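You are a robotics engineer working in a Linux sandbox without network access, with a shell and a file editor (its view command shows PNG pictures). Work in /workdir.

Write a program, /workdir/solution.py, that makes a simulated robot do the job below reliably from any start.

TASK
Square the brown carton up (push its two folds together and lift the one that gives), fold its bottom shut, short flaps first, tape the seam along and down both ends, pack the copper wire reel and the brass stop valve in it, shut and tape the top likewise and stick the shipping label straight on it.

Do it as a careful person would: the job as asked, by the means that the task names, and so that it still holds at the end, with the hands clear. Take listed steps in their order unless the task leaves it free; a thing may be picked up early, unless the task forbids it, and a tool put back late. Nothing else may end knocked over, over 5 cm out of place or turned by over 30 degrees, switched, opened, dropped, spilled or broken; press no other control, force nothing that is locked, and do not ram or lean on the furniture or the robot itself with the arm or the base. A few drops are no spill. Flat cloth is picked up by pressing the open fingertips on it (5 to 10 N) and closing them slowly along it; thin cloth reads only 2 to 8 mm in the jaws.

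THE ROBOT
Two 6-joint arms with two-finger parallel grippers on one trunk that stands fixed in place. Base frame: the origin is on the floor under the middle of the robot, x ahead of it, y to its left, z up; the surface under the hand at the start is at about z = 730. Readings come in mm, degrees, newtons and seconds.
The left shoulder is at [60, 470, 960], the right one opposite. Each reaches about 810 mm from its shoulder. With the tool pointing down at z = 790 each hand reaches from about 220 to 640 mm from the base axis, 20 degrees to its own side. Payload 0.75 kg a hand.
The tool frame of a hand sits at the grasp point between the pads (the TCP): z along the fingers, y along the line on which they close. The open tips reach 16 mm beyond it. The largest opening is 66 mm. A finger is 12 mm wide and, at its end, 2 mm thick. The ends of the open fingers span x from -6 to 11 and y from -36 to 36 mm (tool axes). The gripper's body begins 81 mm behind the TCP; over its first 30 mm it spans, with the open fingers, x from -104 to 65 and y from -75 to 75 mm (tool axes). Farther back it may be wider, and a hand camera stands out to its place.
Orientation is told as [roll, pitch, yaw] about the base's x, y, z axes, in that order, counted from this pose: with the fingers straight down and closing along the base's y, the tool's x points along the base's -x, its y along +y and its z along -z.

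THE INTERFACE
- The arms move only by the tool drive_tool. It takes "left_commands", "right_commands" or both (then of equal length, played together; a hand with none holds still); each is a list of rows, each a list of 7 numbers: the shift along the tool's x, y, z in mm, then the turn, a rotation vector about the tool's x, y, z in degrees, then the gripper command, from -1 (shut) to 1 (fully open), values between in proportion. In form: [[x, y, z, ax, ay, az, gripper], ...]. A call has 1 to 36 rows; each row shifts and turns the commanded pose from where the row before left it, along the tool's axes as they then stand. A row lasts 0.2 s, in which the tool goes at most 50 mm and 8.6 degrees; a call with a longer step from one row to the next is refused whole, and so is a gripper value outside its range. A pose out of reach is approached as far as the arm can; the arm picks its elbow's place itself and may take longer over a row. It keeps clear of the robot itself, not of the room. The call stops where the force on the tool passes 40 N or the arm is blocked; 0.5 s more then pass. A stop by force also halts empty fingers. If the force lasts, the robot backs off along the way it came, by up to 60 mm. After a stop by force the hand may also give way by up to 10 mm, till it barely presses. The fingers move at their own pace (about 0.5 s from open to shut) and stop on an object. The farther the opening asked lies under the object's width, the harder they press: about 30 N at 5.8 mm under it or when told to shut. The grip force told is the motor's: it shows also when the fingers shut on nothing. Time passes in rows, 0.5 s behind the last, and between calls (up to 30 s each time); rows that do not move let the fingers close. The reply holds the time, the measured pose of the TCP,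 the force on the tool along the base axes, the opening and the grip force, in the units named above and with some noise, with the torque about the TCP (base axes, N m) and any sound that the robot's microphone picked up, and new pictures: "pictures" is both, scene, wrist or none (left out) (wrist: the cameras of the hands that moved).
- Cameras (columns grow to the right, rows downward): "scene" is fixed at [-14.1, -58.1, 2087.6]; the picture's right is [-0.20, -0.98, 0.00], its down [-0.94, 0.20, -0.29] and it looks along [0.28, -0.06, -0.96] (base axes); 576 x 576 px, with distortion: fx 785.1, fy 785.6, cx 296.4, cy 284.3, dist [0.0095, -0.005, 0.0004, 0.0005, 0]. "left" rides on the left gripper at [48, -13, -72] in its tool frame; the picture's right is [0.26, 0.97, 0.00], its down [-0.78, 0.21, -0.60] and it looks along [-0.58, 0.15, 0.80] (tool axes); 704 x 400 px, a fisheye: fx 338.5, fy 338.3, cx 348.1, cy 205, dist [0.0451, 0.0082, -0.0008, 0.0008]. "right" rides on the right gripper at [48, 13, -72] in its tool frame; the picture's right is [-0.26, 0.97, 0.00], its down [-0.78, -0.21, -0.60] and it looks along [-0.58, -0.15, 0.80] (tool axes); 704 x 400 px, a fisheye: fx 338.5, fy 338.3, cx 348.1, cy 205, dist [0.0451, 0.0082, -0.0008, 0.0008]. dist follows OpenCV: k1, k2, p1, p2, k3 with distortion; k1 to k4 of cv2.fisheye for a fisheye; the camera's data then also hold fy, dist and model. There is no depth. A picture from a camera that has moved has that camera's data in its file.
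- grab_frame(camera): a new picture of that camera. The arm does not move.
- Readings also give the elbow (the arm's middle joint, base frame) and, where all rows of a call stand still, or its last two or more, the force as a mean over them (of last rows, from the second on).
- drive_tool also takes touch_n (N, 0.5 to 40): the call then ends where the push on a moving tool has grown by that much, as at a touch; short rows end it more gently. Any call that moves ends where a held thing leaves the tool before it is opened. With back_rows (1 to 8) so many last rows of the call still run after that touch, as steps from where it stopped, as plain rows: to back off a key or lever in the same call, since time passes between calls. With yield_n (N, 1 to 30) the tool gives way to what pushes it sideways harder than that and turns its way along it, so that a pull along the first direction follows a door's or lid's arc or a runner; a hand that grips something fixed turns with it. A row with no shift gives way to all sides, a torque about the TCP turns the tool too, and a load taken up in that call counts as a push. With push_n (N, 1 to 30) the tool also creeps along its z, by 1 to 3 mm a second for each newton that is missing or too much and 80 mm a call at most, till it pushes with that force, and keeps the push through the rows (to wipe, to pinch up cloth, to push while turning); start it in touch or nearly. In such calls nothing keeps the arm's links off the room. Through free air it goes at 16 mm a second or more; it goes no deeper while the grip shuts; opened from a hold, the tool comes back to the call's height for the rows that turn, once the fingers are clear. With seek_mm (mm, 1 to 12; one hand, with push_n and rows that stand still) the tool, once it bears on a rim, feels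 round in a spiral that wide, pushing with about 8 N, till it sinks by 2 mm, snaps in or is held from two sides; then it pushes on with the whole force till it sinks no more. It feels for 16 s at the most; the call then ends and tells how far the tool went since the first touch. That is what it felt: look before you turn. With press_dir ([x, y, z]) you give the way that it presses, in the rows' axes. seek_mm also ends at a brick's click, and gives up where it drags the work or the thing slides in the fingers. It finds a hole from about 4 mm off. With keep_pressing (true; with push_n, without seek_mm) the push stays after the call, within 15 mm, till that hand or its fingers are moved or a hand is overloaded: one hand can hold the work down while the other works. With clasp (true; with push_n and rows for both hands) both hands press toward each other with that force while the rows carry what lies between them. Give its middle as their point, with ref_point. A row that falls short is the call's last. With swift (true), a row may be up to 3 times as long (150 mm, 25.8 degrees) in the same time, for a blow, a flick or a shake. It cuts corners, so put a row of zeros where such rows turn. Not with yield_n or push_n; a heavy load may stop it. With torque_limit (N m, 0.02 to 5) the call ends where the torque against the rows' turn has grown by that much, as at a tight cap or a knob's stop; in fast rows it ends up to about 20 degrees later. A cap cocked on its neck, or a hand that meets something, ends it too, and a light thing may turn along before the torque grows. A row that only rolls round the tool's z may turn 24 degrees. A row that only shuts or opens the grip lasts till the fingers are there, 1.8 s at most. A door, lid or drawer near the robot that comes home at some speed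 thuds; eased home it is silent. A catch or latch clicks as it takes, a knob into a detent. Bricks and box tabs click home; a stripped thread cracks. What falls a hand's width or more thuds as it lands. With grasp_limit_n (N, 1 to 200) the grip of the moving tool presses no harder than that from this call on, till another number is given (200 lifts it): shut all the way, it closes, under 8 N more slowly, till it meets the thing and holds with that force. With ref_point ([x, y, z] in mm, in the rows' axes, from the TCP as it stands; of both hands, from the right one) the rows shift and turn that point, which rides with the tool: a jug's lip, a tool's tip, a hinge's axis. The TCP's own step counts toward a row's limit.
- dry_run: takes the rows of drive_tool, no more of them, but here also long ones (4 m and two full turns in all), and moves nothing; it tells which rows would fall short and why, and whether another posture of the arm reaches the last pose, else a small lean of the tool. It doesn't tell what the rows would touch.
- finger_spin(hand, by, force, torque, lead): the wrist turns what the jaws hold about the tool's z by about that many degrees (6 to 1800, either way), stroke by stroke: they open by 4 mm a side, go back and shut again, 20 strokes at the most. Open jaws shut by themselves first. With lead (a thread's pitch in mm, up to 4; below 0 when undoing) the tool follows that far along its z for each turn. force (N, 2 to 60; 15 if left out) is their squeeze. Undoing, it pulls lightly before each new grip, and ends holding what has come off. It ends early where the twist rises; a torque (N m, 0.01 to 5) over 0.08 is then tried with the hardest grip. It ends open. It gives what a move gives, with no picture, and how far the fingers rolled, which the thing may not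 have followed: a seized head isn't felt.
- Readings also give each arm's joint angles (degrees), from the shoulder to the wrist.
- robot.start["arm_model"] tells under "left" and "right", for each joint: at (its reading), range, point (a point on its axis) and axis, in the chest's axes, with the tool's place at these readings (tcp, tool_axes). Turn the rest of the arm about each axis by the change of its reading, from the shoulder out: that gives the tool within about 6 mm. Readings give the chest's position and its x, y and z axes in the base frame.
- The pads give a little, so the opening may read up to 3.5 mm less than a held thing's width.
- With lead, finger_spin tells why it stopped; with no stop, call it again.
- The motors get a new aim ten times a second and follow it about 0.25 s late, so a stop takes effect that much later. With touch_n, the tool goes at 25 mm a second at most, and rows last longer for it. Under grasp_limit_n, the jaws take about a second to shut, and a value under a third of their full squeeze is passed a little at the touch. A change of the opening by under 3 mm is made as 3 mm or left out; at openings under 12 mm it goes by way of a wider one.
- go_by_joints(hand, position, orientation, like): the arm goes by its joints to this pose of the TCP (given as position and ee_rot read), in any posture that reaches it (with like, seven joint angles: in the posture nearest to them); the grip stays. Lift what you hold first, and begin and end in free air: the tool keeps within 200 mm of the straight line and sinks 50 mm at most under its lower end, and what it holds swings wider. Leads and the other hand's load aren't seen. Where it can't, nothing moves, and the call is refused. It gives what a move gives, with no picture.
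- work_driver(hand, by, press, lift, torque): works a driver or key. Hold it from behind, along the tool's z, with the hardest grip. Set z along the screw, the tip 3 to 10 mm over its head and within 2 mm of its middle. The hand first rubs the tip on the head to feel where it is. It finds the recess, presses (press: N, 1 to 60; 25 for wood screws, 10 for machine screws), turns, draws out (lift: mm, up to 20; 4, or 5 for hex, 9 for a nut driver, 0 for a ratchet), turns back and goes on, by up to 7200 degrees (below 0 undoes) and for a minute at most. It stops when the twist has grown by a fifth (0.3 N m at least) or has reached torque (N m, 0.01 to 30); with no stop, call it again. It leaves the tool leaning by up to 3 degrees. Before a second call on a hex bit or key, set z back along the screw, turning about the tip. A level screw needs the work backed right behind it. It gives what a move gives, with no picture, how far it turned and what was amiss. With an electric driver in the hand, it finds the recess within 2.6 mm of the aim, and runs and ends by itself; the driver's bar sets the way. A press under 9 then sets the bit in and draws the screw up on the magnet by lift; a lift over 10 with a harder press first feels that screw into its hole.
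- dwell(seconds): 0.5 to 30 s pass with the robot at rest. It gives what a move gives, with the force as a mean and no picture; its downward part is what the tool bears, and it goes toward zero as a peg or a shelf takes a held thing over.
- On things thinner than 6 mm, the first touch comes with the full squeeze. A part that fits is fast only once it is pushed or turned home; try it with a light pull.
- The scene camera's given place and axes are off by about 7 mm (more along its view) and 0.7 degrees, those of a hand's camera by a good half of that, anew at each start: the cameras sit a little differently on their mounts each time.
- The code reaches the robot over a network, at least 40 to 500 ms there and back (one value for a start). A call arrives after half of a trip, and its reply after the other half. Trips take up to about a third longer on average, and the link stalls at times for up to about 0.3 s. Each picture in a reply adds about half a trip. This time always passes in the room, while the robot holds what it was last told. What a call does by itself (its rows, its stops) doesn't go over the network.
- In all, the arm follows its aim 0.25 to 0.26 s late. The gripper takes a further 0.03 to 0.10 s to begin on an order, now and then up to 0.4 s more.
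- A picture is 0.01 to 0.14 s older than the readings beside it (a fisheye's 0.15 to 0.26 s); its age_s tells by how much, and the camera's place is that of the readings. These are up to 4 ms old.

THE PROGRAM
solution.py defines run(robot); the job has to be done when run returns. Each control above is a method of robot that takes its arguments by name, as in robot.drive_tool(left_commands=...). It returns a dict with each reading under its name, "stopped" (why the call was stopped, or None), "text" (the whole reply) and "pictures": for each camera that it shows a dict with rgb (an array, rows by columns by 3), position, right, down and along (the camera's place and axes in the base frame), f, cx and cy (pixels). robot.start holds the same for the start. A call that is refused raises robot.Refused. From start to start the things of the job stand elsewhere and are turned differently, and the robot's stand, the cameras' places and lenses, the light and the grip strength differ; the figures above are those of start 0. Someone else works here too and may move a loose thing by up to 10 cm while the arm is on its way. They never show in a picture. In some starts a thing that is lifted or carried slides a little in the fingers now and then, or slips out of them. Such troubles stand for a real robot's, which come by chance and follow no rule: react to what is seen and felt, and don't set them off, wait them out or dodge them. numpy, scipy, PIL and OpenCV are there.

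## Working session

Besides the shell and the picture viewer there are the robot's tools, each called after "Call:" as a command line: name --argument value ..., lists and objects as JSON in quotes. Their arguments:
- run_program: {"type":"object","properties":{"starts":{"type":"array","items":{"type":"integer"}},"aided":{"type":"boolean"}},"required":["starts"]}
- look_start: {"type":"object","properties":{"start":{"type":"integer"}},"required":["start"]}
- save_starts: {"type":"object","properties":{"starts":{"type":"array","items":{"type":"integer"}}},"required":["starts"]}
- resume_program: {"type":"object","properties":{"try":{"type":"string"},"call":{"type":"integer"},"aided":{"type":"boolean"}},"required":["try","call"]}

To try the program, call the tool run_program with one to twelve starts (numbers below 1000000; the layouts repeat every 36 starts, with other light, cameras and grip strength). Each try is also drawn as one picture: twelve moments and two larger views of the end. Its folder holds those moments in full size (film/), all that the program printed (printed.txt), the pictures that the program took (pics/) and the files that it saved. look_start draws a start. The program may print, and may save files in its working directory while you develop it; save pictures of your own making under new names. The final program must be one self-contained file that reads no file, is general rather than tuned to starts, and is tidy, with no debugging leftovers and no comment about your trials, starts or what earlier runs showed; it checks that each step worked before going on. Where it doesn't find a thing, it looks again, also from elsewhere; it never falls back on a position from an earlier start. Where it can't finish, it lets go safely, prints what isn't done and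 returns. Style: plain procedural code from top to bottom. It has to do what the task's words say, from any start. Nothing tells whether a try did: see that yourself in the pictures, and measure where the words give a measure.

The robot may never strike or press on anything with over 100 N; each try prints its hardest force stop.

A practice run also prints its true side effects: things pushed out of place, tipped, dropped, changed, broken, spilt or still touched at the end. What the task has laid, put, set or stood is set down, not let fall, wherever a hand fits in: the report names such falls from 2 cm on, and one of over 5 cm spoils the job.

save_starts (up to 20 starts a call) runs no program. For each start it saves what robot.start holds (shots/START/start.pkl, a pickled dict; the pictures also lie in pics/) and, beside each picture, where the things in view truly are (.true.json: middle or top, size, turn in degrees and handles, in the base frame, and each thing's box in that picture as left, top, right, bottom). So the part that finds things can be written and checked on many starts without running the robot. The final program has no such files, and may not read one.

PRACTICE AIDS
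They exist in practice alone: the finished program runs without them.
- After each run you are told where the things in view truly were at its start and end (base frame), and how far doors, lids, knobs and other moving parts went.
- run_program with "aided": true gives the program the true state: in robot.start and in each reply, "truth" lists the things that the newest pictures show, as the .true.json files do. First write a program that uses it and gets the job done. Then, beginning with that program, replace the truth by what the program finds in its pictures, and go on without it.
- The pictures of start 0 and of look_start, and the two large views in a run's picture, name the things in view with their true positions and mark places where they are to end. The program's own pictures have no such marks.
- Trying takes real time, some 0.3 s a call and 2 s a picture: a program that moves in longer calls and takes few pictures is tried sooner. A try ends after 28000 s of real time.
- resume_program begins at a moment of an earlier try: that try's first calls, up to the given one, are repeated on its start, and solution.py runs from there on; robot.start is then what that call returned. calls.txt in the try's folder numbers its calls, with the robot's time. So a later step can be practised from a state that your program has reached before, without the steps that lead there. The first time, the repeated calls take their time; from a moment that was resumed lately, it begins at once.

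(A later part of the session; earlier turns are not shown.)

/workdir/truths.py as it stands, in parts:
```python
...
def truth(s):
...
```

```bash
cd /workdir; for f in e12.py e17.py e21.py e23.py e24.py e25.py e33.py e34.py e35.py e36.py e37.py e38.py; do echo "#### $f"; cat $f; done; cat mk.sh last.sh mont.py truths.py fake2.py off.py
```

```text
#### e12.py
def main(robot):
    t=T('brown carton'); a=t['yaw']; u=np.array([cos(a),sin(a),0]); v=np.cross(Z,u)
    c=np.array([*t['centre'][:2],TABLE]); A=c-110*u+7*Z; C=c+260*u+9.5*Z
    def hands(M,e,n,gap,bl,br):
        RL=frame(cos(bl)*e-sin(bl)*n,x=-sin(bl)*e-cos(bl)*n);RR=frame(-cos(br)*e-sin(br)*n,x=sin(br)*e-cos(br)*n)
        return (M-e*gap/2-RL@[-3,0,16],RL),(M+e*gap/2-RR@[-3,0,16],RR)
    diag=lambda th:np.sqrt(220**2+150**2+2*220*150*cos(th))
    def report():
        pl,Rl=pose('left');pr,Rr=pose('right');d=np.linalg.norm(pl+Rl@[-3,0,16]-pr-Rr@[-3,0,16]);say(f'      gap {d:.1f} diag {diag(T("left wall")["now"]):.1f} th {T("left wall")["now"]}')
    M=(A+C)/2-6*v
    goj(*hands(M+130*Z,u,Z,390,65,65),grip={'left':0.2,'right':0.2},pictures='both')
    go(*hands(M+25*Z,u,Z,388,65,65),step=20)
    go(*hands(M,u,Z,384,65,65),step=6)
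    go(*hands(M,u,Z,350,65,65),step=4,lead=False)
    def path(rows,**kw):
        W=[]
        for th,od,el,h,roll,bl,br,dx in rows:
            Rr=rot(-u,roll); e=cos(el)*u+sin(el)*Z; n=Rr@(cos(el)*Z-sin(el)*u)
            W.append(hands(M+h*Z+dx*X,e,n,diag(th)-2*od,bl,br))
        go([w[0] for w in W],[w[1] for w in W],**kw);report()
    path([(2,27,0,0,0,65,65,0)],step=4,lead=False)
    path([(10,27,4,14,0,65,65,0),(20,26,9,28,0,65,65,0)],step=4,lead=False)
    path([(40,22,16,50,0,65,65,0),(60,16,24,68,0,60,65,0)],step=8,pictures='both')
    path([(70,14,15,100,0,45,55,-20),(75,13,0,150,0,30,35,-50)],step=12,turn=4,pictures='both')
    path([(75,13,0,170,45,25,25,-70),(75,13,0,150,90,20,20,-80)],step=12,turn=4,pictures='both')
    path([(75,13,0,126,90,20,20,-80),(100,11,0,126,90,20,20,-80)],step=8,pictures='both')
    for th in (110,120,130):
        path([(th,10,0,126,90,20,20,-80)],step=6,still=3)
    for th in (115,100,90):
        path([(th,6,0,119,90,20,20,-80)],step=6,still=2)
    path([(70,0,0,119,90,20,20,-80)],step=6,still=3,pictures='both')
    for i in range(2): take(robot.dwell(seconds=10));say(state())
#### e17.py
def main(robot):
    GRIP['left']=GRIP['right']=.2
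    def hands(M,e,n,gap,bl,br):
        RL=frame(cos(bl)*e-sin(bl)*n,x=-sin(bl)*e-cos(bl)*n);RR=frame(-cos(br)*e-sin(br)*n,x=sin(br)*e-cos(br)*n)
        return (M-e*gap/2-RL@[-3,0,16],RL),(M+e*gap/2-RR@[-3,0,16],RR)
    diag=lambda th:np.sqrt(220**2+150**2+2*220*150*cos(th))
    def report():
        pl,Rl=pose('left');pr,Rr=pose('right');a=pl+Rl@[-3,0,16];b=pr+Rr@[-3,0,16];O=(np.array(T('brown carton')['centre'])+T('back wall')['centre'])/2
        say(f'      gap {np.linalg.norm(a-b):.1f} diag {diag(T("left wall")["now"]):.1f} th {T("left wall")["now"]} box-mid {O-(a+b)/2}')
    def path(rows,**kw):
        W=[]
        for th,od,x,y,h,roll,yaw,bl,br in rows:
            e=dirn(yaw); n=rot(-e,roll)@Z
            W.append(hands(np.array([x,y,738.+h]),e,n,diag(th)-2*od,bl,br))
        go([w[0] for w in W],[w[1] for w in W],pictures='scene',**kw);report()
    path([(100,8,400,-55,180,0,-90,20,20),(135,8,390,-55,200,0,-90,15,15)],step=10,turn=4)
    path([(135,22,390,-55,235,0,-90,15,15)],step=8,turn=4)
    path([(135,22,390,-55,235,45,-90,10,10)],step=12,turn=5)
    path([(135,22,390,-55,235,90,-90,5,5)],step=12,turn=5)
    take(robot.dwell(seconds=8));snap('scene');report()
    path([(135,22,400,-70,170,90,-127,-20,5)],step=12,turn=5)
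    path([(135,22,400,-70,121,90,-127,-20,5)],step=6,turn=5)
    for th in (130,110,90,70):
        path([(th,0,400,-70,119,90,-127,-20,5)],step=8)
    path([(50,0,400,-70,119,90,-127,-20,5)],step=10)
    O,e,s=box(); say(O,azim(e),azim(s))
#### e21.py
def main(robot):
    O,e,s=box(); world(); tube(O,e); h='right'
    def hook(H,u,ph,r,el,off=0,F=(0,0)):
        d=cos(ph)*Z+sin(ph)*u; n=sin(ph)*Z-cos(ph)*u
        z=-cos(el)*u-sin(el)*Z; x=np.cross(Z,u); x=x if x[1]<0 else -x
        R=frame(z,x=x); a=el-20; fl=-cos(a)*u-sin(a)*Z
        if ph<90-a: p=H+76*d+2*n+(76-r)*fl+off*(cos(a)*Z-sin(a)*u)
        else: p=H+r*d+(2+off)*n
        p=p+2*(-sin(el)*u+cos(el)*Z)
        return (p-R@[2,0,16],R,-F[0]*Z+F[1]*u)
    def step(*a,**k):
        go(right=hook(H,u,*a,**k),step=5,turn=4,still=2,pictures='scene',tag=str(a))
    H,u=hinge('left bottom flap')
    go(left=shift("left",[0,30,60]),right=shift("right",[0,-40,40]))
    travel(left=(np.array([330,250,1000.]),rpy(0,0,0)))
    travel(right=hook(H,u,0,58,50,65)[:2],grip={"right":-1})
    step(0,58,50,8)
    step(0,58,50,0,(3,1))
    step(10,58,50,0,(4,2))
    step(20,58,50,0,(5,2))
    step(35,58,55,0,(6,2))
    step(50,58,65,0,(6,2))
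    step(70,58,72,0,(7,1))
    step(90,58,75,0,(8,0))
    take(robot.dwell(seconds=2));say(force(h))
    for ph in (80,70,60,50,40): step(ph,58,75,0)
    for ph in (60,80,100,115,125): step(ph,45,78,0,(10,-2*(ph>100)))
    for ph in (110,90,80,70,60,50): step(ph,45,75,0)
#### e23.py
def main(robot):
    O,e,s=box(); world(); tube(O,e); h='right'
    go(right=shift(h,[-20,0,90]))
    H,u=hinge('right bottom flap')
    def step(*a,**k):
        go(right=hook(H,u,*a,side=-1),step=8,turn=4,pictures='scene',tag=str(a))
    travel(right=hook(H,u,0,58,55,65,side=-1)[:2])
    step(0,58,55,8)
    go(right=[hook(H,u,*a,side=-1) for a in[(0,58,55,0,(3,1)),(15,58,55,0,(5,1)),(30,58,55,0,(6,1)),(50,58,65,0,(6,1)),(70,52,75,0,(7,0)),(90,45,85,0,(8,0))]],step=6,pictures='scene')
    for ph in(110,125,135): step(ph,40,90,0,(10,0))
    go(right=[hook(H,u,ph,40,90,side=-1) for ph in(110,90,70)]+[hook(H,u,70,40,90,100,side=-1)],step=15,pictures='scene')
    O,e,s=box(); tube(O,e)
    if e[0]<0: e=-e
    l=np.cross(Z,e); a=azim(e); H=O*[1,1,0]+907*Z
    def longs(th,r,off,f=0):
        out=[]
        for sg in(1,-1):
            d=cos(th)*Z-sin(th)*sg*l; n=sin(th)*Z+cos(th)*sg*l
            out.append((*stick(H+sg*77*l+r*d+(2+off)*n,a-90*sg,30),-f*n))
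        return out
    travel(*[w[:2] for w in longs(0,58,40)],grip={'left':0,'right':0})
    go(*longs(0,58,6),step=8,pictures='both')
    for th,f in((10,2),(20,3),(30,4),(45,5),(60,6),(75,7),(90,8),(90,11)):
        go(*longs(th,58,0,f),step=5,pictures='both' if f>10 else 'scene')
    for th in(75,55,40):
        go(*longs(th,58,0),step=8,pictures='scene')
    go(*longs(40,58,50),pictures='both')
#### e24.py
def main(robot):
    O,e,s=box(); world(); tube(O,e); h='right'
    H,u=hinge('right bottom flap')
    go(right=straddle(H,u,-40,52,66,-1),grip={h:1},pictures='scene')
    go(right=straddle(H,u,22,50,66,-1,8),step=8,pictures='scene')
    for w in(40,30,22,16):
        go(right=straddle(H,u,25,w-2,w,-1,8),grip={h:jaws(w)},step=4,still=3,pictures='scene'); say(S['r']['right_gripper_force'])
        take(robot.dwell(seconds=3)); snap('scene'); say(state())
        go(right=straddle(H,u,22,50,66,-1,4),grip={h:1},step=8); go(right=straddle(H,u,-25,52,66,-1),step=10,still=3,pictures='scene')
        if T('right bottom flap')['now']>86: break
        go(right=straddle(H,u,22,50,66,-1,8),step=8)
    go(right=straddle(H,u,-125,52,66,-1))
    O,e,s=box(); tube(O,e)
    if e[0]<0: e=-e
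    travel(*[w[:2] for w in longs(O,e,0,58,40)],grip={'left':0,'right':0})
    go(*longs(O,e,0,58,6),step=8,pictures='both')
    for th,f in((10,2),(20,3),(30,4),(45,5),(60,6),(75,7),(90,8),(90,11)):
        go(*longs(O,e,th,58,0,f),step=5,pictures='both' if f>10 else 'scene')
        if T('front bottom flap')['now']<th-20: return
    for th in(75,55,40):
        go(*longs(O,e,th,58,0),step=8,pictures='scene')
    go(*longs(O,e,40,58,50),pictures='both')
#### e25.py
def main(robot):
    O,e,s=box(); world(); tube(O,e,960); h='right'
    if e[0]<0: e=-e
    t=-e; l=np.cross(Z,e)
    g=T('red tape gun'); o=np.array(g['centre']); a=dirn(g['yaw']); b=np.cross(a,Z); hold=held(0,-38,1,-3)
    R=np.column_stack([a,b,Z])@hold[0].T; P=(o-R@hold[1],R)
    top=O*[1,1,0]+909*Z
    travel(right=(P[0]+90*Z,R),left=stick(top+60*t-28*l+75*Z,azim(-l),30),grip={h:.3,'left':-1})
    go(right=(P[0]+25*Z,R));go(right=P,step=8,pictures='wrist')
    go(grip={h:-1},still=4,pictures='wrist');say(gunstate())
    N=o+141*a+60*b-29*Z
    LOAD[h]=(2.,np.array([0,0,8.]))
    go(right=[about(P,N,a,k) for k in(10,20,30,40,55)],turn=4,pictures='wrist');say(gunstate())
    LOAD[h]=(4.3,hold[1]+hold[0]@[20,8,-3])
    go(right=[about(P,N,a,65,30*Z),about(P,N,a,90,120*Z)],step=15,turn=4,pictures='wrist');say(gunstate())
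    W=lambda s,z,lean,F=np.zeros(3):(*gunpose(hold,top+s*t+z*Z,t,lean),F)
    p,R=W(-170,20,15)[:2]
    go(right=[(np.array([430,-340,1000.]),W(0,0,60)[1]),(p*[1,0,1]-250*Y,R),(p,R)],step=25,pictures='both');say(gunstate())
    for ph,f in((50,0),(65,4),(80,8),(90,14)):
        go(left=(*stick(top+60*t-(77-64*sin(ph))*l+(64*cos(ph)+5)*Z,azim(-l),30),-f*Z),step=8,pictures='scene')
    go(right=W(-150,-55,15),step=10,pictures='both');say(gunstate())
#### e33.py
def main(robot):
    O,e,s=box(); h='right'
    if e[0]<0: e=-e
    l=np.cross(Z,e); t=-e; top=O*[1,1,0]+909*Z; hold=held(0,-38,1,-3)
    do=taper(top,-e,hold)
    do((-135,-55,10),(-126.5,-55,10,5),still=3,pictures=None)
    do((-126.5,-10,12,5),pictures=None)
    do((-127,2,14,1),(-124,11,17),(-116,16,20),(-104,16,25),step=3,pictures=None)
    do((-100,12.5,27,0,5),(-60,12.5,35,0,7),(-30,12.5,40,0,7),step=5)
    L=lambda s,y,z,f=0:(*stick(top+s*t+y*l+(z+5)*Z,azim(-l),30),-f*Z)
    go(left=[L(60,-13,8),L(60,60,25),L(20,90,25)],step=15)
    do((40,12.5,45,0,7),(100,12.5,45,0,7),step=6)
    go(left=[L(-30,60,25),L(-30,0,15),L(-30,0,0,3),L(-30,0,0,14)],step=12,pictures='scene')
    do((112,12.5,50,0,4),(122,12.5,55),(132,5,55),(134,-16,55),step=3)
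    do((126.5,-16,55,-2),(126.5,-16,55,-6),step=3)
    do((126.5,-55,55,-6),step=4)
    for ln in(45,40,35,30,25,20):
        do((126.5,-55,ln,-6),step=4,pictures=None)
        if 'snap' in S['r']['text']: break
    do((126.5,-55,ln),(160,-55,ln),step=5,pictures=None)
    do((170,40,35),step=15,pictures=None)
    go(left=[L(-30,0,10),L(-30,150,80)],step=20)
    p,R=aim(h); go(right=[(p+[60,-120,0],R),(np.array([430,-340,1000.]),R)],step=25)
    world(); tube(O,e,909); WORLD.pop('red tape gun')
    travel(left=look('left',O+[-230,130,60],O+[-112,0,20]),grip={'left':1},pictures="both")
#### e34.py
def main(robot):
    h='right'; hold=held(0,-38,1,-3)
    o=np.array([494,-359,759.]); a=dirn(4); b=np.cross(a,Z)
    R=np.column_stack([a,b,Z])@hold[0].T; P=(o-R@hold[1],R); N=o+141*a+60*b-29*Z
    S['quiet']=1
    go(right=about(P,N,a,90,120*Z),step=25)
    go(right=[about(P,N,a,65,30*Z),about(P,N,a,55,3*Z)],step=12,turn=4)
    LOAD[h]=(2.,np.array([0,0,8.]))
    go(right=[about(P,N,a,k) for k in(40,20,0)],turn=4)
    del LOAD[h]
    go(right=P);go(grip={h:.3},still=3);go(right=(P[0]+100*Z,P[1]),pictures='both')
    O,e,s=box(); world(); tube(O,e,909)
    if e[0]<0: e=-e
    K=lambda *a,**k:clasp(*a,sense=-1,**k)
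    AT['left']=AT['right']=np.array([2.5,0,16]); C=O
    travel(*[w[:2] for w in K(C+20*Z,e,0,35,off=40)],grip={'left':.8,'right':.8})
    for el,f,g in((35,7,.8),(35,15,.8),(15,7,.8),(0,7,.8),(0,14,.8),(0,7,-1)):
        O,e,s=box(); e=e*np.sign(e[0]); C=O+10*Z
        go(*K(C,e,0,el,off=8),step=10,grip={'left':g,'right':g})
        go(*K(C,e,0,el,f=f),step=3,still=2)
        S['quiet']=0;say(el,f,g)
        go(*K(C+20*Z,e,0,el,f=f),step=6,pictures='scene');S['quiet']=1
        take(robot.dwell(seconds=3));snap('scene');say(state())
        go(*K(C,e,0,el,f=f),step=6);go(*K(C,e,0,el),step=6);go(*K(C,e,0,el,off=10),step=6)
#### e35.py
def main(robot):
    O,e,s=box(); world(); tube(O,e,909)
    if e[0]<0: e=-e
    AT['left']=AT['right']=np.array([2.5,0,16]); S['quiet']=1
    go(left=shift('left',[0,30,0]),right=shift('right',[0,-30,0]))
    C=O+18*Z
    travel(*[w[:2] for w in lathe(C+30*Z,e,90,0,off=40)],grip={'left':-1,'right':jaws(50)})
    S['quiet']=0
    go(*lathe(C,e,90,0,off=8),step=10)
    go(*lathe(C,e,90,0,f=9),step=3,still=2,pictures='scene')
    go(*lathe(C+20*Z,e,90,0,f=9),step=6,pictures='scene')
    C=np.array([370,-140,935.])
    go(*lathe(C,X,90,0,f=9),step=15,pictures='scene')
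    both([lathe(C,X,th,15*(th-90)/90,f=9) for th in range(96,181,6)],turn=7,pictures='scene')
    C[2]=844
    both([lathe(C+15*Z,X,180,15,f=9)],step=15,pictures='scene')
    both([lathe(C-2*Z,X,180,15,f=9)],step=4,pictures='scene')
    both([lathe(C-2*Z,X,180,15),lathe(C,X,180,15,off=10),lathe(C+10*Z,X,180,15,off=40)],step=6,pictures='scene')
    C=C+[18+37,0,50]
    both([lathe(C,X,180,15,off=40)]+[lathe(C,X,th,15*(th-90)/90,off=40) for th in (150,120,90)]+[lathe(C,X,90,0,off=8)],step=15)
    go(*lathe(C,X,90,0,f=9),step=3,still=2,pictures='scene')
    go(*lathe(C+20*Z,X,90,0,f=9),step=6,pictures='scene')
    C=np.array([350,-140,935.])
    go(*lathe(C,X,90,0,f=9),step=15,pictures='scene')
    both([lathe(C,X,th,15*(th-90)/90,f=9) for th in range(96,181,6)],turn=7,pictures='scene')
    C[2]=820
    both([lathe(C+15*Z,X,180,15,f=9)],step=15,pictures='scene')
    for el in(20,25,30,35): both([lathe(C+15*Z,X,180,el,f=9,ell=el)],still=4,pictures='scene')
    both([lathe(C-2*Z,X,180,el,f=9,ell=el)],step=4,pictures='scene')
    both([lathe(C-2*Z,X,180,el,ell=el),lathe(C,X,180,el,off=10,ell=el),lathe(C+10*Z,X,180,el,off=40,ell=el)],step=6,pictures='both')
#### e36.py
def spread(O,e,ph,off=0,f=0,el=55):
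    out=[];l=np.cross(Z,e);H=O*[1,1,0]+833*Z
    for sg in(1,-1):
        u=sg*l; a=el-20; edge=H+77*u+76*(cos(ph)*Z+sin(ph)*u)+2*(sin(ph)*Z-cos(ph)*u)
        p=edge+18*(-cos(a)*u-sin(a)*Z)+off*(cos(a)*Z-sin(a)*u)+6*(-sin(el)*u+cos(el)*Z)
        out.append((*stick(p,azim(-u),el),-f*(cos(a)*Z-sin(a)*u)))
    return out
def main(robot):
    O,e,s=box(); world(); tube(O,e,909); AT.clear()
    if e[0]<0: e=-e
    travel(*[w[:2] for w in spread(O,e,0,40)],grip={'left':-1,'right':-1})
    go(*spread(O,e,0,6),step=10,pictures='scene')
    for ph,f in((10,2),(25,3),(40,4),(55,4)):
        go(*spread(O,e,ph,0,f),step=5,pictures='scene')
    take(robot.dwell(seconds=2))
    both([spread(O,e,40),spread(O,e,25),spread(O,e,20,40)],step=10,pictures='scene')
    V=np.array(T('brass stop valve')['centre']);Q=np.array(T('copper wire reel')['centre']);B=np.array(T('shipping label')['centre'])
    S['quiet']=1
    travel(right=(np.array([330,-350,1000.]),rpy(0,0,0)),grip={'left':1})
    for cam,at in((V+[-60,30,140],V),(V+[-115,-80,85],V),(Q+[-95,50,95],Q),(B+[-150,40,70],B-[40,0,0]),(B+[-190,60,-5],B-[40,0,10])):
        travel(left=look('left',cam,at+[0,0,0]),pictures='wrist')
    snap('scene');say(state())
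#### e37.py
def lab():
    t=T('shipping label'); return f"label {t['centre']} y{t['yaw']} t{t['tilt']} {t['size']} {t['foot_top_z']} w{S['r']['left_gripper_width']}"
def main(robot):
    O,e,s=box(); world(); tube(O,e,909); AT.clear(); S['quiet']=1
    go(left=shift('left',[0,40,30]),right=shift('right',[0,-40,30]))
    B=np.array(T('shipping label')['centre']); a=T('shipping label')['yaw']+90; u=dirn(a); E=B-57*u
    WORLD.pop('brass stop valve')
    P=lambda d,z,el=22:stick(E+d*u+z*Z,a,el,90)
    travel(left=P(-20,70),right=look('right',np.array([440,-40,1010.]),E+[0,0,20]),grip={'left':jaws(26),'right':1})
    S['quiet']=0
    go(left=[P(-15,8),P(-5,2)],step=10,pictures='both')
    go(left=P(15,-4),step=5,pictures='both');snap('right');say(lab())
    go(grip={'left':-1},still=4,pictures='both');snap('right');say(lab())
    for d,z in((0,0),(-25,5),(-60,12),(-100,25),(-100,120)):
        go(left=P(d,z),step=6,pictures='both');snap('right');say(lab())
#### e38.py
def lab():
    t=T('shipping label'); d=t['centre']-top; return f"   label {np.array([d@e,d@l,d[2]])} y{t['yaw']+90-azim(e):.0f} t{t['tilt']} {t['foot_top_z']} w{S['r']['left_gripper_width']}"
def main(robot):
    global top,e,l
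    O,e,s=box(); world(); tube(O,e,909); AT.clear(); S['quiet']=1
    if e[0]<0: e=-e
    l=np.cross(Z,e); top=O*[1,1,0]+909*Z
    F=top+57*e+33*l; a=azim(e)
    P=lambda d,z,el=22:stick(F+d*e+z*Z,a,el,90)
    go(right=look('right',top+[0,-230,80],top+[0,0,20]),grip={'right':1},left=shift('left',[-40,0,70]))
    go(left=P(-79,85),step=15)
    S['quiet']=0
    for d,z in((-79,66),(-79,56),(-86,42),(-93,26),(-97,12),(-98,5)):
        go(left=P(d,z),step=4);snap('right');say(lab())
    go(left=P(-98,11),grip={'left':jaws(14)},step=2,still=2);snap('right');say(lab())
    for d,z in((-108,10),(-120,10),(-140,12),(-160,40)):
        go(left=P(d,z),step=3);snap('right');say(lab())
    snap('scene')
cat lib1.py kin.py "$@" > solution.py
R=$(ls -d runs/* | tail -1); echo $R; cat $R/say.txt | cut -c1-${1:-230}
import sys
from PIL import Image, ImageDraw
def mont(files,out,cols=2,scale=1,rot=False,crop=None):
    ims=[Image.open(f).convert('RGB') for f in files]
    if crop: ims=[i.crop(crop) for i in ims]
    ims=[i.rotate(180) if (rot and i.size[0]==704) else i for i in ims]
    ims=[i.resize((int(i.size[0]*scale),int(i.size[1]*scale)),Image.LANCZOS) for i in ims]
    w=max(i.size[0] for i in ims);h=max(i.size[1] for i in ims)
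    W=Image.new('RGB',(w*cols,h*((len(ims)+cols-1)//cols)))
    for k,i in enumerate(ims):
        ImageDraw.Draw(i).text((3,3),files[k].split('/')[-1],fill=(0,255,255))
        W.paste(i,((k%cols)*w,(k//cols)*h))
    W.save(out)
if __name__=='__main__':
    import argparse
    a=argparse.ArgumentParser();a.add_argument('f',nargs='+');a.add_argument('-o',default='v/m.png');a.add_argument('-c',type=int,default=2);a.add_argument('-s',type=float,default=1);a.add_argument('-r',action='store_true');a.add_argument('-k',default=None)
    a=a.parse_args();mont(a.f,a.o,a.c,a.s,a.r,tuple(map(int,a.k.split(','))) if a.k else None)
import json,pickle,sys
def truth(s):
    out={}
    for c in ['scene','left','right']:
        d=json.load(open(f'/workdir/shots/{s}/pics/000_{c}.true.json'))
        for t in d['things']:
            out.setdefault(t['name'],t)
    if 'brown carton' not in out:
        import numpy as np
        w=out.get('brown carton back wall') or out['brown carton left wall'];ax=-np.array(w['axis']);u=np.array([ax[1],-ax[0],0])
        c=np.array(w['pivot'])-(260 if 'back' in w['name'] else 40)*u
        out['brown carton']=dict(name='brown carton',centre=[c[0],c[1],732.],size=[220,101,4],yaw=float(np.degrees(np.arctan2(u[1],u[0]))),tilt=0)
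    return out
if __name__=='__main__':
    names={}
    for s in range(36):
        T=truth(s)
        st=pickle.load(open(f'/workdir/shots/{s}/start.pkl','rb'))
        print('--',s, st['left_position'],st['right_position'],st['chest position'], st['pictures']['scene']['position'])
        for n in T:
            names[n]=names.get(n,0)+1
        for n,t in T.items():
            if n in('brown carton','copper wire reel','brass stop valve','shipping label','label feeder','brown carton inside') or 'tape' in n:
                print('   ',n,t.get('centre',t.get('top')),t.get('size'),t.get('yaw'),t.get('handles',''))
    print(names)
"""python3 fake2.py START : plays solution.py on an ideal robot without pictures"""
import sys,os,pickle,numpy as np
from scipy.spatial.transform import Rotation as Rot
ns={};exec(open('/workdir/solution.py').read(),ns)
st=pickle.load(open(f'/workdir/shots/{sys.argv[1]}/start.pkl','rb'))
class Fake:
    start=st;Refused=KeyError
    def __init__(s): s.r=dict(st);s.p={};s.r['pictures']={}
    def drive_tool(s,**a):
        for h in s.p:
            for row in a.get(h+'_commands',[]):
                p,R=s.p[h];s.p[h]=(p+R@row[:3],R@Rot.from_rotvec(row[3:6],degrees=True).as_matrix())
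                q=ns['inverse'](h,s.p[h],np.array(s.r[h+'_joint angles'])[[0,1,3,4,5,6]],ns['SHOULDER'][h])
                if q is not None: s.r[h+'_joint angles']=[q[0],q[1],0,*q[2:]]
                s.r[h+'_position']=list(s.p[h][0]);s.r[h+'_ee_rot']=list(Rot.from_matrix(s.p[h][1]@ns['DOWN']).as_euler('xyz',degrees=True));s.r[h+'_gripper_width']=33+33*row[6]
        s.r['time_s']=round(s.r['time_s']+.5+.2*len(a.get('left_commands') or a.get('right_commands')),1);s.r['stopped']=None;s.r['text']=''
        return dict(s.r)
    def grab_frame(s,**a): return dict(s.r)
    def go_by_joints(s,hand,position,orientation,like=None): s.p[hand]=(np.array(position),Rot.from_euler('xyz',orientation,degrees=True).as_matrix()@ns['DOWN']);return dict(s.r)
    def dwell(s,**a): return dict(s.r)
os.makedirs('/tmp/fake',exist_ok=True);os.chdir('/tmp/fake');open('say.txt','w')
f=Fake();ns['run'](f);print('FAKE',f.r['time_s'],open('say.txt').read()[-600:])
"""offline helpers: exec this, then V=load(run)"""
import glob,json,pickle,sys,time
for f in sorted(glob.glob('/workdir/src/[a-z]_*.py')): exec(compile(open(f).read(),f,'exec'))
np.set_printoptions(precision=1,suppress=True,linewidth=200)
def reset():
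    adopt(np.zeros(42))
    for h in HANDS: ARM[h].update(offset=np.zeros(6),jaws=66,point=TIP,load=(0,TIP),carried=[])
def load(run,errors=None):
    reset();D=pickle.load(open(f'/workdir/runs/{run}/log.pkl','rb'));V=[];truth={};pics={}
    if errors is not None: adopt(errors)
    for f in sorted(glob.glob(f'/workdir/runs/{run}/pics/*.json')):
        if 'true' in f: continue
        c=json.load(open(f));pics[(f.split('_')[-1][:-5],*np.round(c['position'],1),c['age_s'])]=f[:-5]+'.png'
    for i,r in enumerate(D['log']):
        if 'left_position' in r: STATE['reply']=r
        for t in r.get('truth') or []: truth[t['name'].replace('brown carton ','')]=t
        if r['control']!='grab_frame': continue
        for n,p in r['pics'].items():
            f=pics[(n,*np.round(p['position'],1),p['age_s'])]
            u,_,v=np.linalg.svd(np.column_stack([p['right'],p['down'],p['along']]))
            for h in HANDS: ARM[h]['carried']=r['arm'][h]['carried']
            V.append(settle_view(dict(p,rgb=cv2.imread(f)[:,:,::-1].copy(),camera=n,given=(np.array(p['position']),u@v),joints={h:read_joints(h) for h in HANDS},jaws={h:opening(h) for h in HANDS},file=f,index=i,truth=dict(truth))))
    return V,truth
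def sheet(tiles,cols,scale=1,out='/workdir/v/m.png'):
    tiles=[np.dstack([t]*3) if t.ndim==2 else t for t in tiles]
    h=max(t.shape[0] for t in tiles);w=max(t.shape[1] for t in tiles);W=np.zeros((h*((len(tiles)+cols-1)//cols),w*cols,3),np.uint8)
    for k,t in enumerate(tiles): W[k//cols*h:k//cols*h+t.shape[0],k%cols*w:k%cols*w+t.shape[1]]=t
    cv2.imwrite(out,cv2.resize(W[:,:,::-1],None,fx=scale,fy=scale,interpolation=cv2.INTER_AREA))
```

View /workdir/start0/pics/000_scene.png

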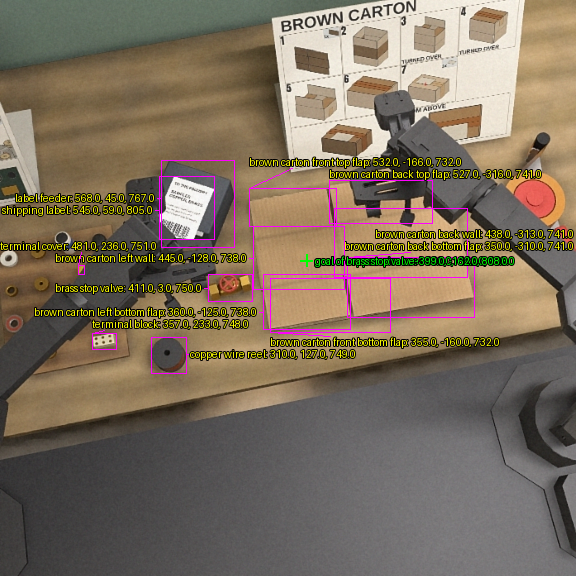

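```bash
cd /workdir; cat lay.py | head -40; python3 - <<'E'
from truths import truth
T=truth(1)
for n,t in T.items(): print(n,{k:v for k,v in t.items() if k not in('name','box')})
E
ls runs | tail -30; cat t6.py
```

```text
import cv2,numpy as np
from truths import truth
def rect(c,s,a):
    u=np.array([np.cos(np.radians(a)),np.sin(np.radians(a))]);v=np.array([-u[1],u[0]]);c=np.array(c[:2])
    return np.array([c+i*u*s[0]/2+j*v*s[1]/2 for i,j in((1,1),(1,-1),(-1,-1),(-1,1))])
P=[]
for s in range(36):
    t=truth(s);im=np.full((150,260,3),255,np.uint8);px=lambda p:np.int32(np.c_[(500-p[:,1])*.21,(780-p[:,0])*.21])
    for n,col in(('label feeder',(0,0,0)),('shipping label',(200,0,200)),('brass stop valve',(0,160,200)),('copper wire reel',(200,0,0)),('red tape gun',(0,0,255))):
        if n in t and 'size' in t[n]: cv2.polylines(im,[px(rect(t[n]['centre'],t[n]['size'],t[n]['yaw']))],True,col)
    c=t['brown carton'];a=c['yaw'];u=np.array([np.cos(np.radians(a)),np.sin(np.radians(a))])
    cv2.polylines(im,[px(rect(np.array(c['centre'][:2])+75*u,(370,253),a))],True,(40,90,140))
    for y in(470,-470): cv2.circle(im,tuple(px(np.array([[60,y]]))[0].tolist()),int(600*.21),(0,200,0))
    cv2.line(im,(105,0),(105,150),(200,200,200));cv2.line(im,(0,80),(260,80),(200,200,200));cv2.putText(im,str(s),(2,12),0,.4,(0,0,0));cv2.rectangle(im,(0,0),(259,149),(99,99,99))
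    P.append(im)
cv2.imwrite('v/m.png',np.vstack([np.hstack(P[i*6:i*6+6]) for i in range(6)]))
brown carton {'centre': [470.0, 20.0, 732.0], 'size': [220.0, 101.0, 4.0], 'yaw': -90.0, 'tilt': 0, 'foot_top_z': [730.0, 733.0]}
copper wire reel {'centre': [317.0, 237.0, 749.0], 'size': [54.0, 54.0, 38.0], 'yaw': 128.0, 'tilt': 0, 'foot_top_z': [730.0, 768.0]}
brown carton inside {'top': [425.0, 20.0, 808.0], 'size': [208.0, 138.0], 'yaw': -90.0}
brass stop valve {'centre': [433.0, 316.0, 750.0], 'size': [72.0, 32.0, 41.0], 'yaw': -51.0, 'tilt': 0, 'foot_top_z': [730.0, 771.0]}
shipping label {'centre': [565.0, 255.0, 805.0], 'size': [76.0, 114.0, 0.0], 'yaw': -90.0, 'tilt': 0, 'foot_top_z': [804.0, 806.0]}
brown carton front bottom flap {'centre': [381.0, 20.0, 732.0], 'handles': [[351.0, 56.0, 732.0]], 'moves': 'turns', 'axis': [0.0, 1.0, 0.0], 'pivot': [419.0, 20.0, 732.0], 'now': 0.0, 'shut_open': [90.0, 0.0]}
brown carton left bottom flap {'centre': [385.0, 55.0, 738.0], 'handles': [[355.0, 31.0, 739.0]], 'moves': 'turns', 'axis': [0.0, -1.0, 0.03], 'pivot': [423.0, 55.0, 738.0], 'now': 0.0, 'shut_open': [90.0, 0.0]}
brown carton back bottom flap {'centre': [381.0, -130.0, 741.0], 'handles': [[351.0, -165.0, 741.0]], 'moves': 'turns', 'axis': [0.0, -1.0, 0.0], 'pivot': [419.0, -130.0, 741.0], 'now': 0.0, 'shut_open': [90.0, 0.0]}
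brown carton left wall {'centre': [470.0, 55.0, 738.0], 'moves': 'turns', 'axis': [-1.0, 0.0, 0.0], 'pivot': [470.0, -20.0, 739.0], 'now': 2.0, 'shut_open': [90.0, 0.0]}
brown carton back wall {'centre': [470.0, -130.0, 741.0], 'moves': 'turns', 'axis': [-1.0, 0.0, 0.0], 'pivot': [470.0, -240.0, 739.0], 'now': 178.0, 'shut_open': [90.0, 0.0]}
terminal block {'centre': [407.0, 433.0, 748.0], 'size': [36.0, 18.0, 16.0], 'yaw': -90.0, 'tilt': 0, 'foot_top_z': [740.0, 756.0]}
terminal cover {'centre': [531.0, 436.0, 751.0], 'size': [50.0, 32.0, 22.0], 'yaw': -90.0, 'tilt': 0, 'foot_top_z': [740.0, 762.0]}
brown carton left top flap {'centre': [555.0, 55.0, 738.0], 'handles': [[585.0, 55.0, 738.0]], 'moves': 'turns', 'axis': [0.0, 1.0, -0.03], 'pivot': [517.0, 55.0, 738.0], 'now': 0.0, 'shut_open': [90.0, 0.0]}
brown carton front top flap {'centre': [559.0, 20.0, 732.0], 'handles': [[589.0, 20.0, 732.0]], 'moves': 'turns', 'axis': [0.0, -1.0, 0.0], 'pivot': [521.0, 20.0, 732.0], 'now': 0.0, 'shut_open': [90.0, 0.0]}
shaft cap {'centre': [469.0, 475.0, 746.0], 'size': [22.0, 22.0, 13.0], 'yaw': -90.0, 'tilt': 0, 'foot_top_z': [740.0, 753.0]}
label feeder {'centre': [591.0, 255.0, 767.0], 'size': [120.0, 118.0, 75.0], 'yaw': -90.0, 'tilt': 0, 'foot_top_z': [730.0, 805.0]}
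036_start1
036_start2
037_start1
038_start1
039_start1
040_start1
041_start1
042_start1
043_start1
044_start1
045_start1
046_start1
047_start1
048_start1
049_start1
050_start1
051_start1
052_start1
053_start1
053_start12
053_start16
053_start21
053_start23
053_start24
053_start25
053_start26
053_start32
053_start34
053_start4
053_start8
exec(open('off.py').read())
N={'carton':'brown carton','gun':'red tape gun','reel':'copper wire reel','valve':'brass stop valve','label':'shipping label'}
from truths import truth
for s in sys.argv[1:]:
    run=f'053_start{s}';V,tr=load(run,pickle.load(open(f'runs/{run}/err.pkl','rb')));learn_colours(V);out=f'{s:>2}';tr.setdefault('brown carton',truth(int(s))['brown carton']);F={}
    for n in SHAPES:
        t0=time.time();near,span,swing=REGIONS[n];p,sc=search(V,SHAPES[n],np.array(near,float),span,swing,12 if n in('carton','gun') else 9);t=tr.get(N[n]);F[n]=p
        d=np.r_[p[:2]-t['centre'][:2],wrap(p[3]-t['yaw'],180)*(n!='reel')] if t else p[[0,1,3]]
        out+=f' | {n} {d} {sc:.2f} {time.time()-t0:.0f}s'
    print(out);pickle.dump(F,open(f'runs/{run}/found.pkl','wb'))
```

```bash
cd /workdir; python3 lay.py; python3 - <<'E'
from truths import truth
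import numpy as np
for s in range(36):
    t=truth(s)
    f=lambda n:(' '.join(f'{v:4.0f}' for v in (*t[n]['centre'][:2],t[n]['yaw'])) if n in t and 'yaw' in t[n] else '     -        ')
    print(f'{s:2}','|',f('brown carton'),'|',f('brass stop valve'),'|',f('copper wire reel'),'|',f('label feeder'),'|',f('red tape gun'))
E
```

```text
 0 |  443 -163  -92 |  411    3   95 |  310  127   87 |  568   45 -120 |      -        
 1 |  470   20  -90 |  433  316  -51 |  317  237  128 |  591  255  -90 |      -        
 2 |  473  -80  -76 |  316  252  173 |  370  153 -125 |  531  213  -87 |      -        
 3 |  389 -171  -86 |  481   74  -79 |  346  140  105 |      -         |      -        
 4 |  420 -130  -90 |  384   50 -174 |  314  155 -109 |  541  105  -90 |      -        
 5 |  462  -60  -88 |  496  127  -89 |  313   93    0 |  591  137  -89 |  463 -476    7
 6 |  420 -130  -90 |  399   22 -178 |  311  153 -101 |  541  105  -90 |      -        
 7 |  386 -125  -81 |  290  126  115 |  379  207 -118 |  558  181  -94 |      -        
 8 |  493 -123 -104 |  327   80  -10 |  417   96   -7 |  570  118  -95 |      -        
 9 |  435  -54 -103 |  396  148 -146 |  426  228    5 |  605  189  -71 |      -        
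10 |  357 -122  -93 |  340  173  158 |  317   79 -108 |  531  193 -108 |      -        
11 |  420  -80  -90 |  477   59 -177 |  292   78   86 |  541  155  -90 |      -        
12 |  352  -12  -73 |  311  241 -148 |  316  343  -80 |  501  272 -121 |  437 -321   -3
13 |  408  -43  -94 |  443  182  -67 |  331  189  -27 |  570  245 -122 |      -        
14 |  420  -80  -90 |  315   93  111 |  420  150  -29 |  541  155  -90 |      -        
15 |  495  -60  -90 |  330   86   -7 |  297  229  164 |  580  154  -78 |      -        
16 |  456 -146  -78 |  282   25  178 |  377   70  142 |  533   99  -62 |  448 -501   12
17 |  470  -80  -90 |  321   79   32 |  327  241  -43 |  591  155  -90 |      -        
18 |  419  -87 -117 |  273   56  -86 |  368  197 -160 |  539  159  -75 |      -        
19 |  491  -92 -126 |  324   62  177 |  348  133   59 |  576  122  -82 |      -        
20 |  367   21  -93 |  360  265  -85 |  453  223   27 |      -         |      -        
21 |  491 -135  -99 |  312  -28 -116 |  377  134 -106 |  506   76  -77 |      -        
22 |  396  -64  -78 |  343  160 -111 |  315  284 -141 |  508  254 -100 |      -        
23 |  340 -155  -75 |  511  145    7 |  310   20 -138 |  500   37  -96 |  410 -508    4
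24 |  335 -224  -94 |  366  101  122 |  287   64  -85 |  511   85 -120 |      -        
25 |  499 -182 -120 |  398  142 -132 |  310   -6  102 |  590   75  -89 |      -        
26 |  377   26  -78 |  427  304    8 |  484  192   98 |      -         |      -        
27 |  456 -102  -83 |  350  100 -114 |  326  229  -17 |  503  154  -58 |      -        
28 |  356  -21 -110 |  405  161   -3 |  290  250  -74 |  522  211  -93 |      -        
29 |  374  -53 -101 |  350  123   14 |  314  221  135 |  498  192 -111 |      -        
30 |  420  -80  -90 |  269  129  -74 |  347  145 -170 |  541  155  -90 |      -        
31 |  392 -129  -59 |  452   94  143 |  345  151  -13 |  569  191  -85 |      -        
32 |  401 -149  -77 |  344   86 -151 |  470   30  105 |  527  153  -79 |  509 -512   -2
33 |  403  -37  -91 |  399  126 -154 |  369  243  -13 |      -         |      -        
34 |  393 -162  -59 |  536    9   -6 |  307   87  170 |  469  132 -106 |      -        
35 |  350 -131  -94 |  286  129  -71 |  299  242  -58 |  528  104  -71 |      -        
```

View /workdir/v/m.png

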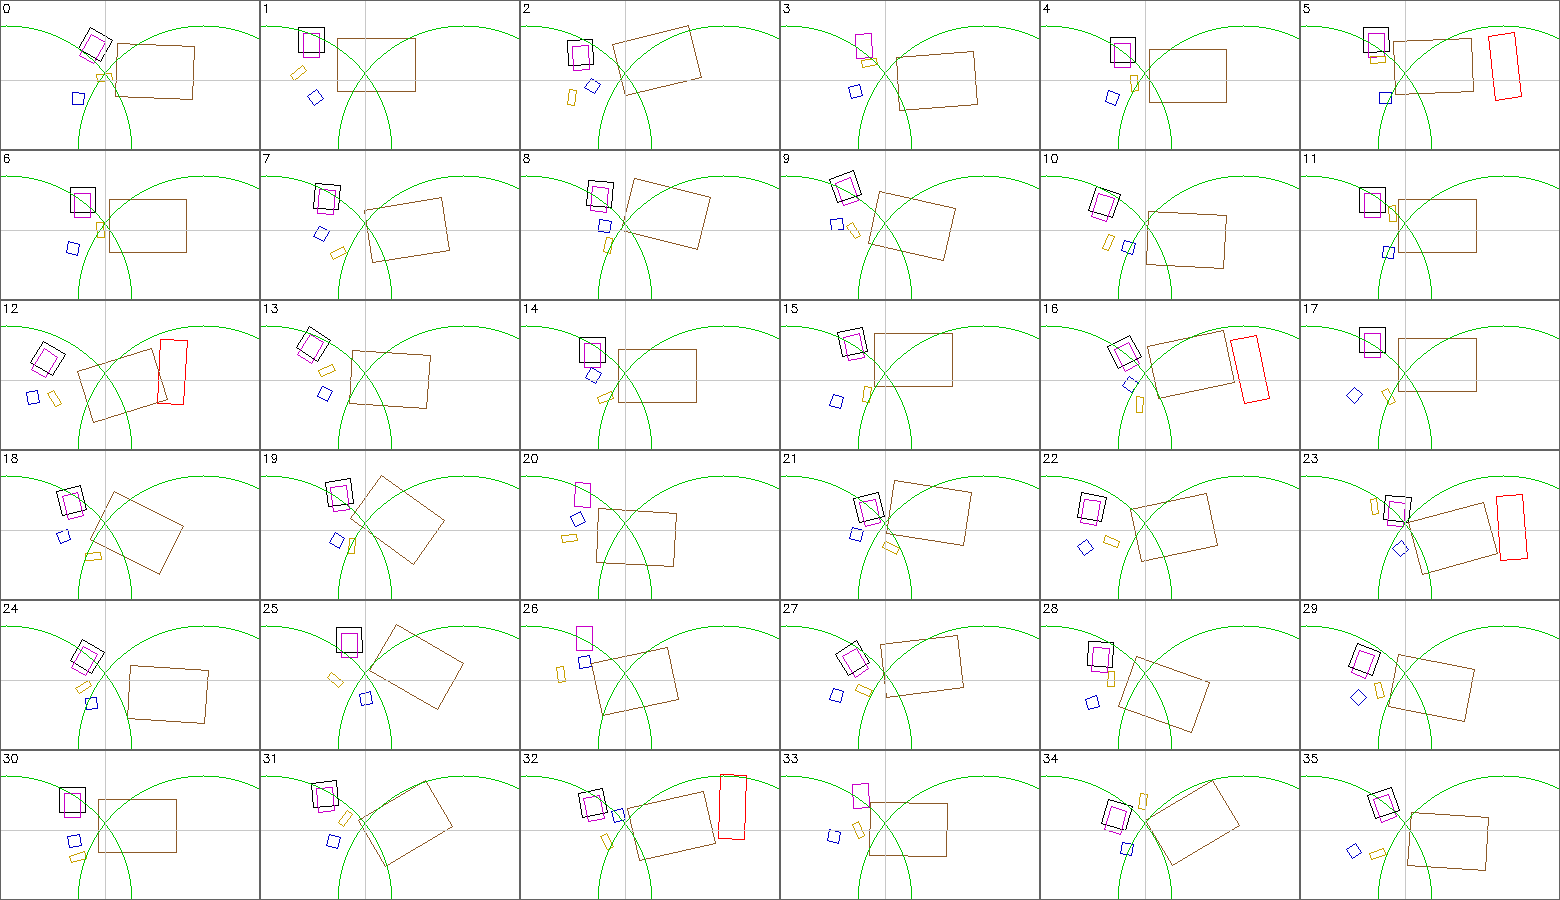

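```bash
cd /workdir; ls runs/038_start1/pics | grep -v json | tail -8; ls runs/047_start1/pics | grep -v json | tail -4;  ls runs/050_start1/pics | grep -v json | tail -8; ls runs/052_start1/pics | grep -v json | tail -4; python3 - <<'E'
from truths import truth
import collections
c=collections.Counter()
ys=collections.defaultdict(list)
for s in range(36):
    for n,t in truth(s).items():
        if 'carton' in n: continue
        c[n]+=1; p=t.get('centre',t.get('top')); ys[n].append((p[1],t.get('foot_top_z',[0,0])[1]))
for n in c: print(n,c[n],min(y for y,z in ys[n]),max(y for y,z in ys[n]),max(z for y,z in ys[n]))
E
```

```text
115_right.png
115_scene.png
116_scene.png
117_scene.png
118_scene.png
119_left.png
119_right.png
119_scene.png
154_scene.png
155_scene.png
162_left.png
162_scene.png
269_scene.png
271_scene.png
273_left.png
274_left.png
275_left.png
276_left.png
277_left.png
278_scene.png
279_right.png
281_right.png
283_right.png
284_scene.png
copper wire reel 36 -6.0 343.0 768.0
brass stop valve 36 -28.0 316.0 771.0
shipping label 36 40.0 286.0 806.0
terminal block 36 233.0 433.0 756.0
terminal cover 31 236.0 436.0 762.0
label feeder 32 37.0 272.0 805.0
shaft cap 23 275.0 475.0 753.0
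thumb nut 7 330.0 480.0 754.0
speed knob 9 220.0 370.0 756.0
red tape gun 5 -512.0 -321.0 788.0
capacitor 6 275.0 425.0 792.0
motor parts board 4 302.0 452.0 740.0
```

```bash
cd /workdir; python3 mont.py runs/038_start1/pics/119_left.png runs/047_start1/pics/162_left.png runs/050_start1/pics/278_scene.png runs/052_start1/pics/283_right.png -c 2 -o v/m.png; python3 mont.py runs/053_start{12,23,24,32,34,21}/pics/*_scene.png -c 4 -s 0.66 -o v/m2.png; ls runs/053_start12/pics/*scene.png
```

```text
runs/053_start12/pics/000_scene.png
runs/053_start12/pics/027_scene.png
runs/053_start12/pics/032_scene.png
```

View /workdir/v/m.png

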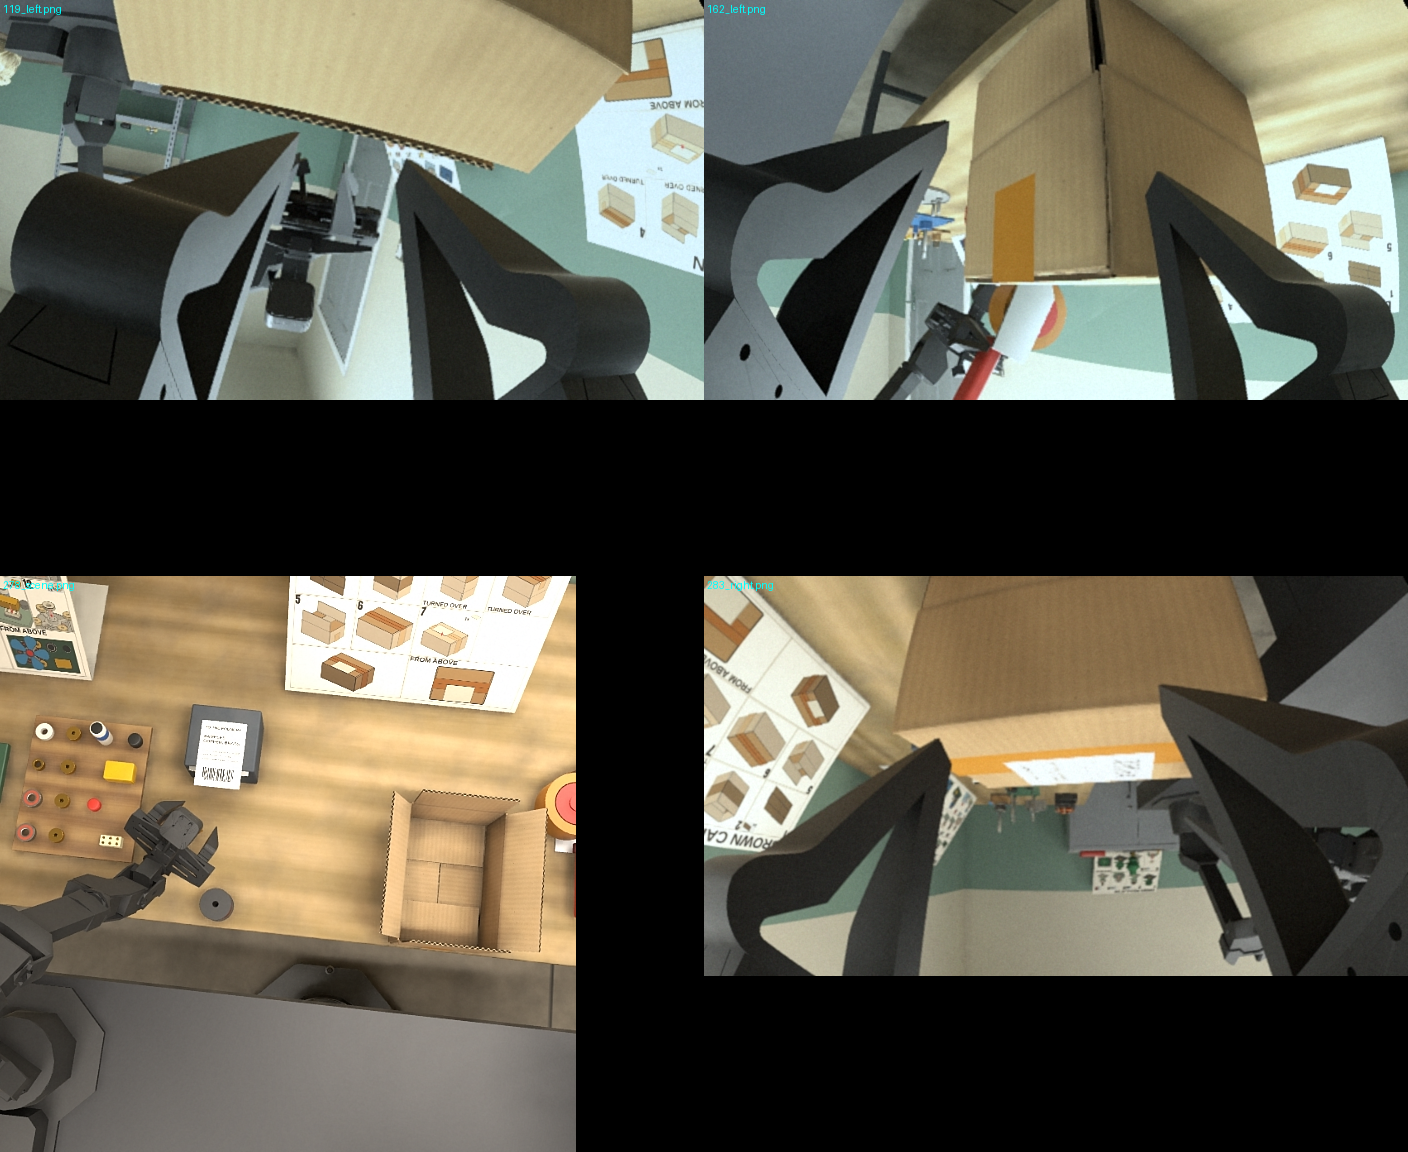

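```bash
cd /workdir; python3 mont.py runs/053_start{12,23,24,32,34,21}/pics/032_scene.png -c 3 -s 0.9 -k 0,0,576,430 -o v/m2.png
```

```text
(no output)
```

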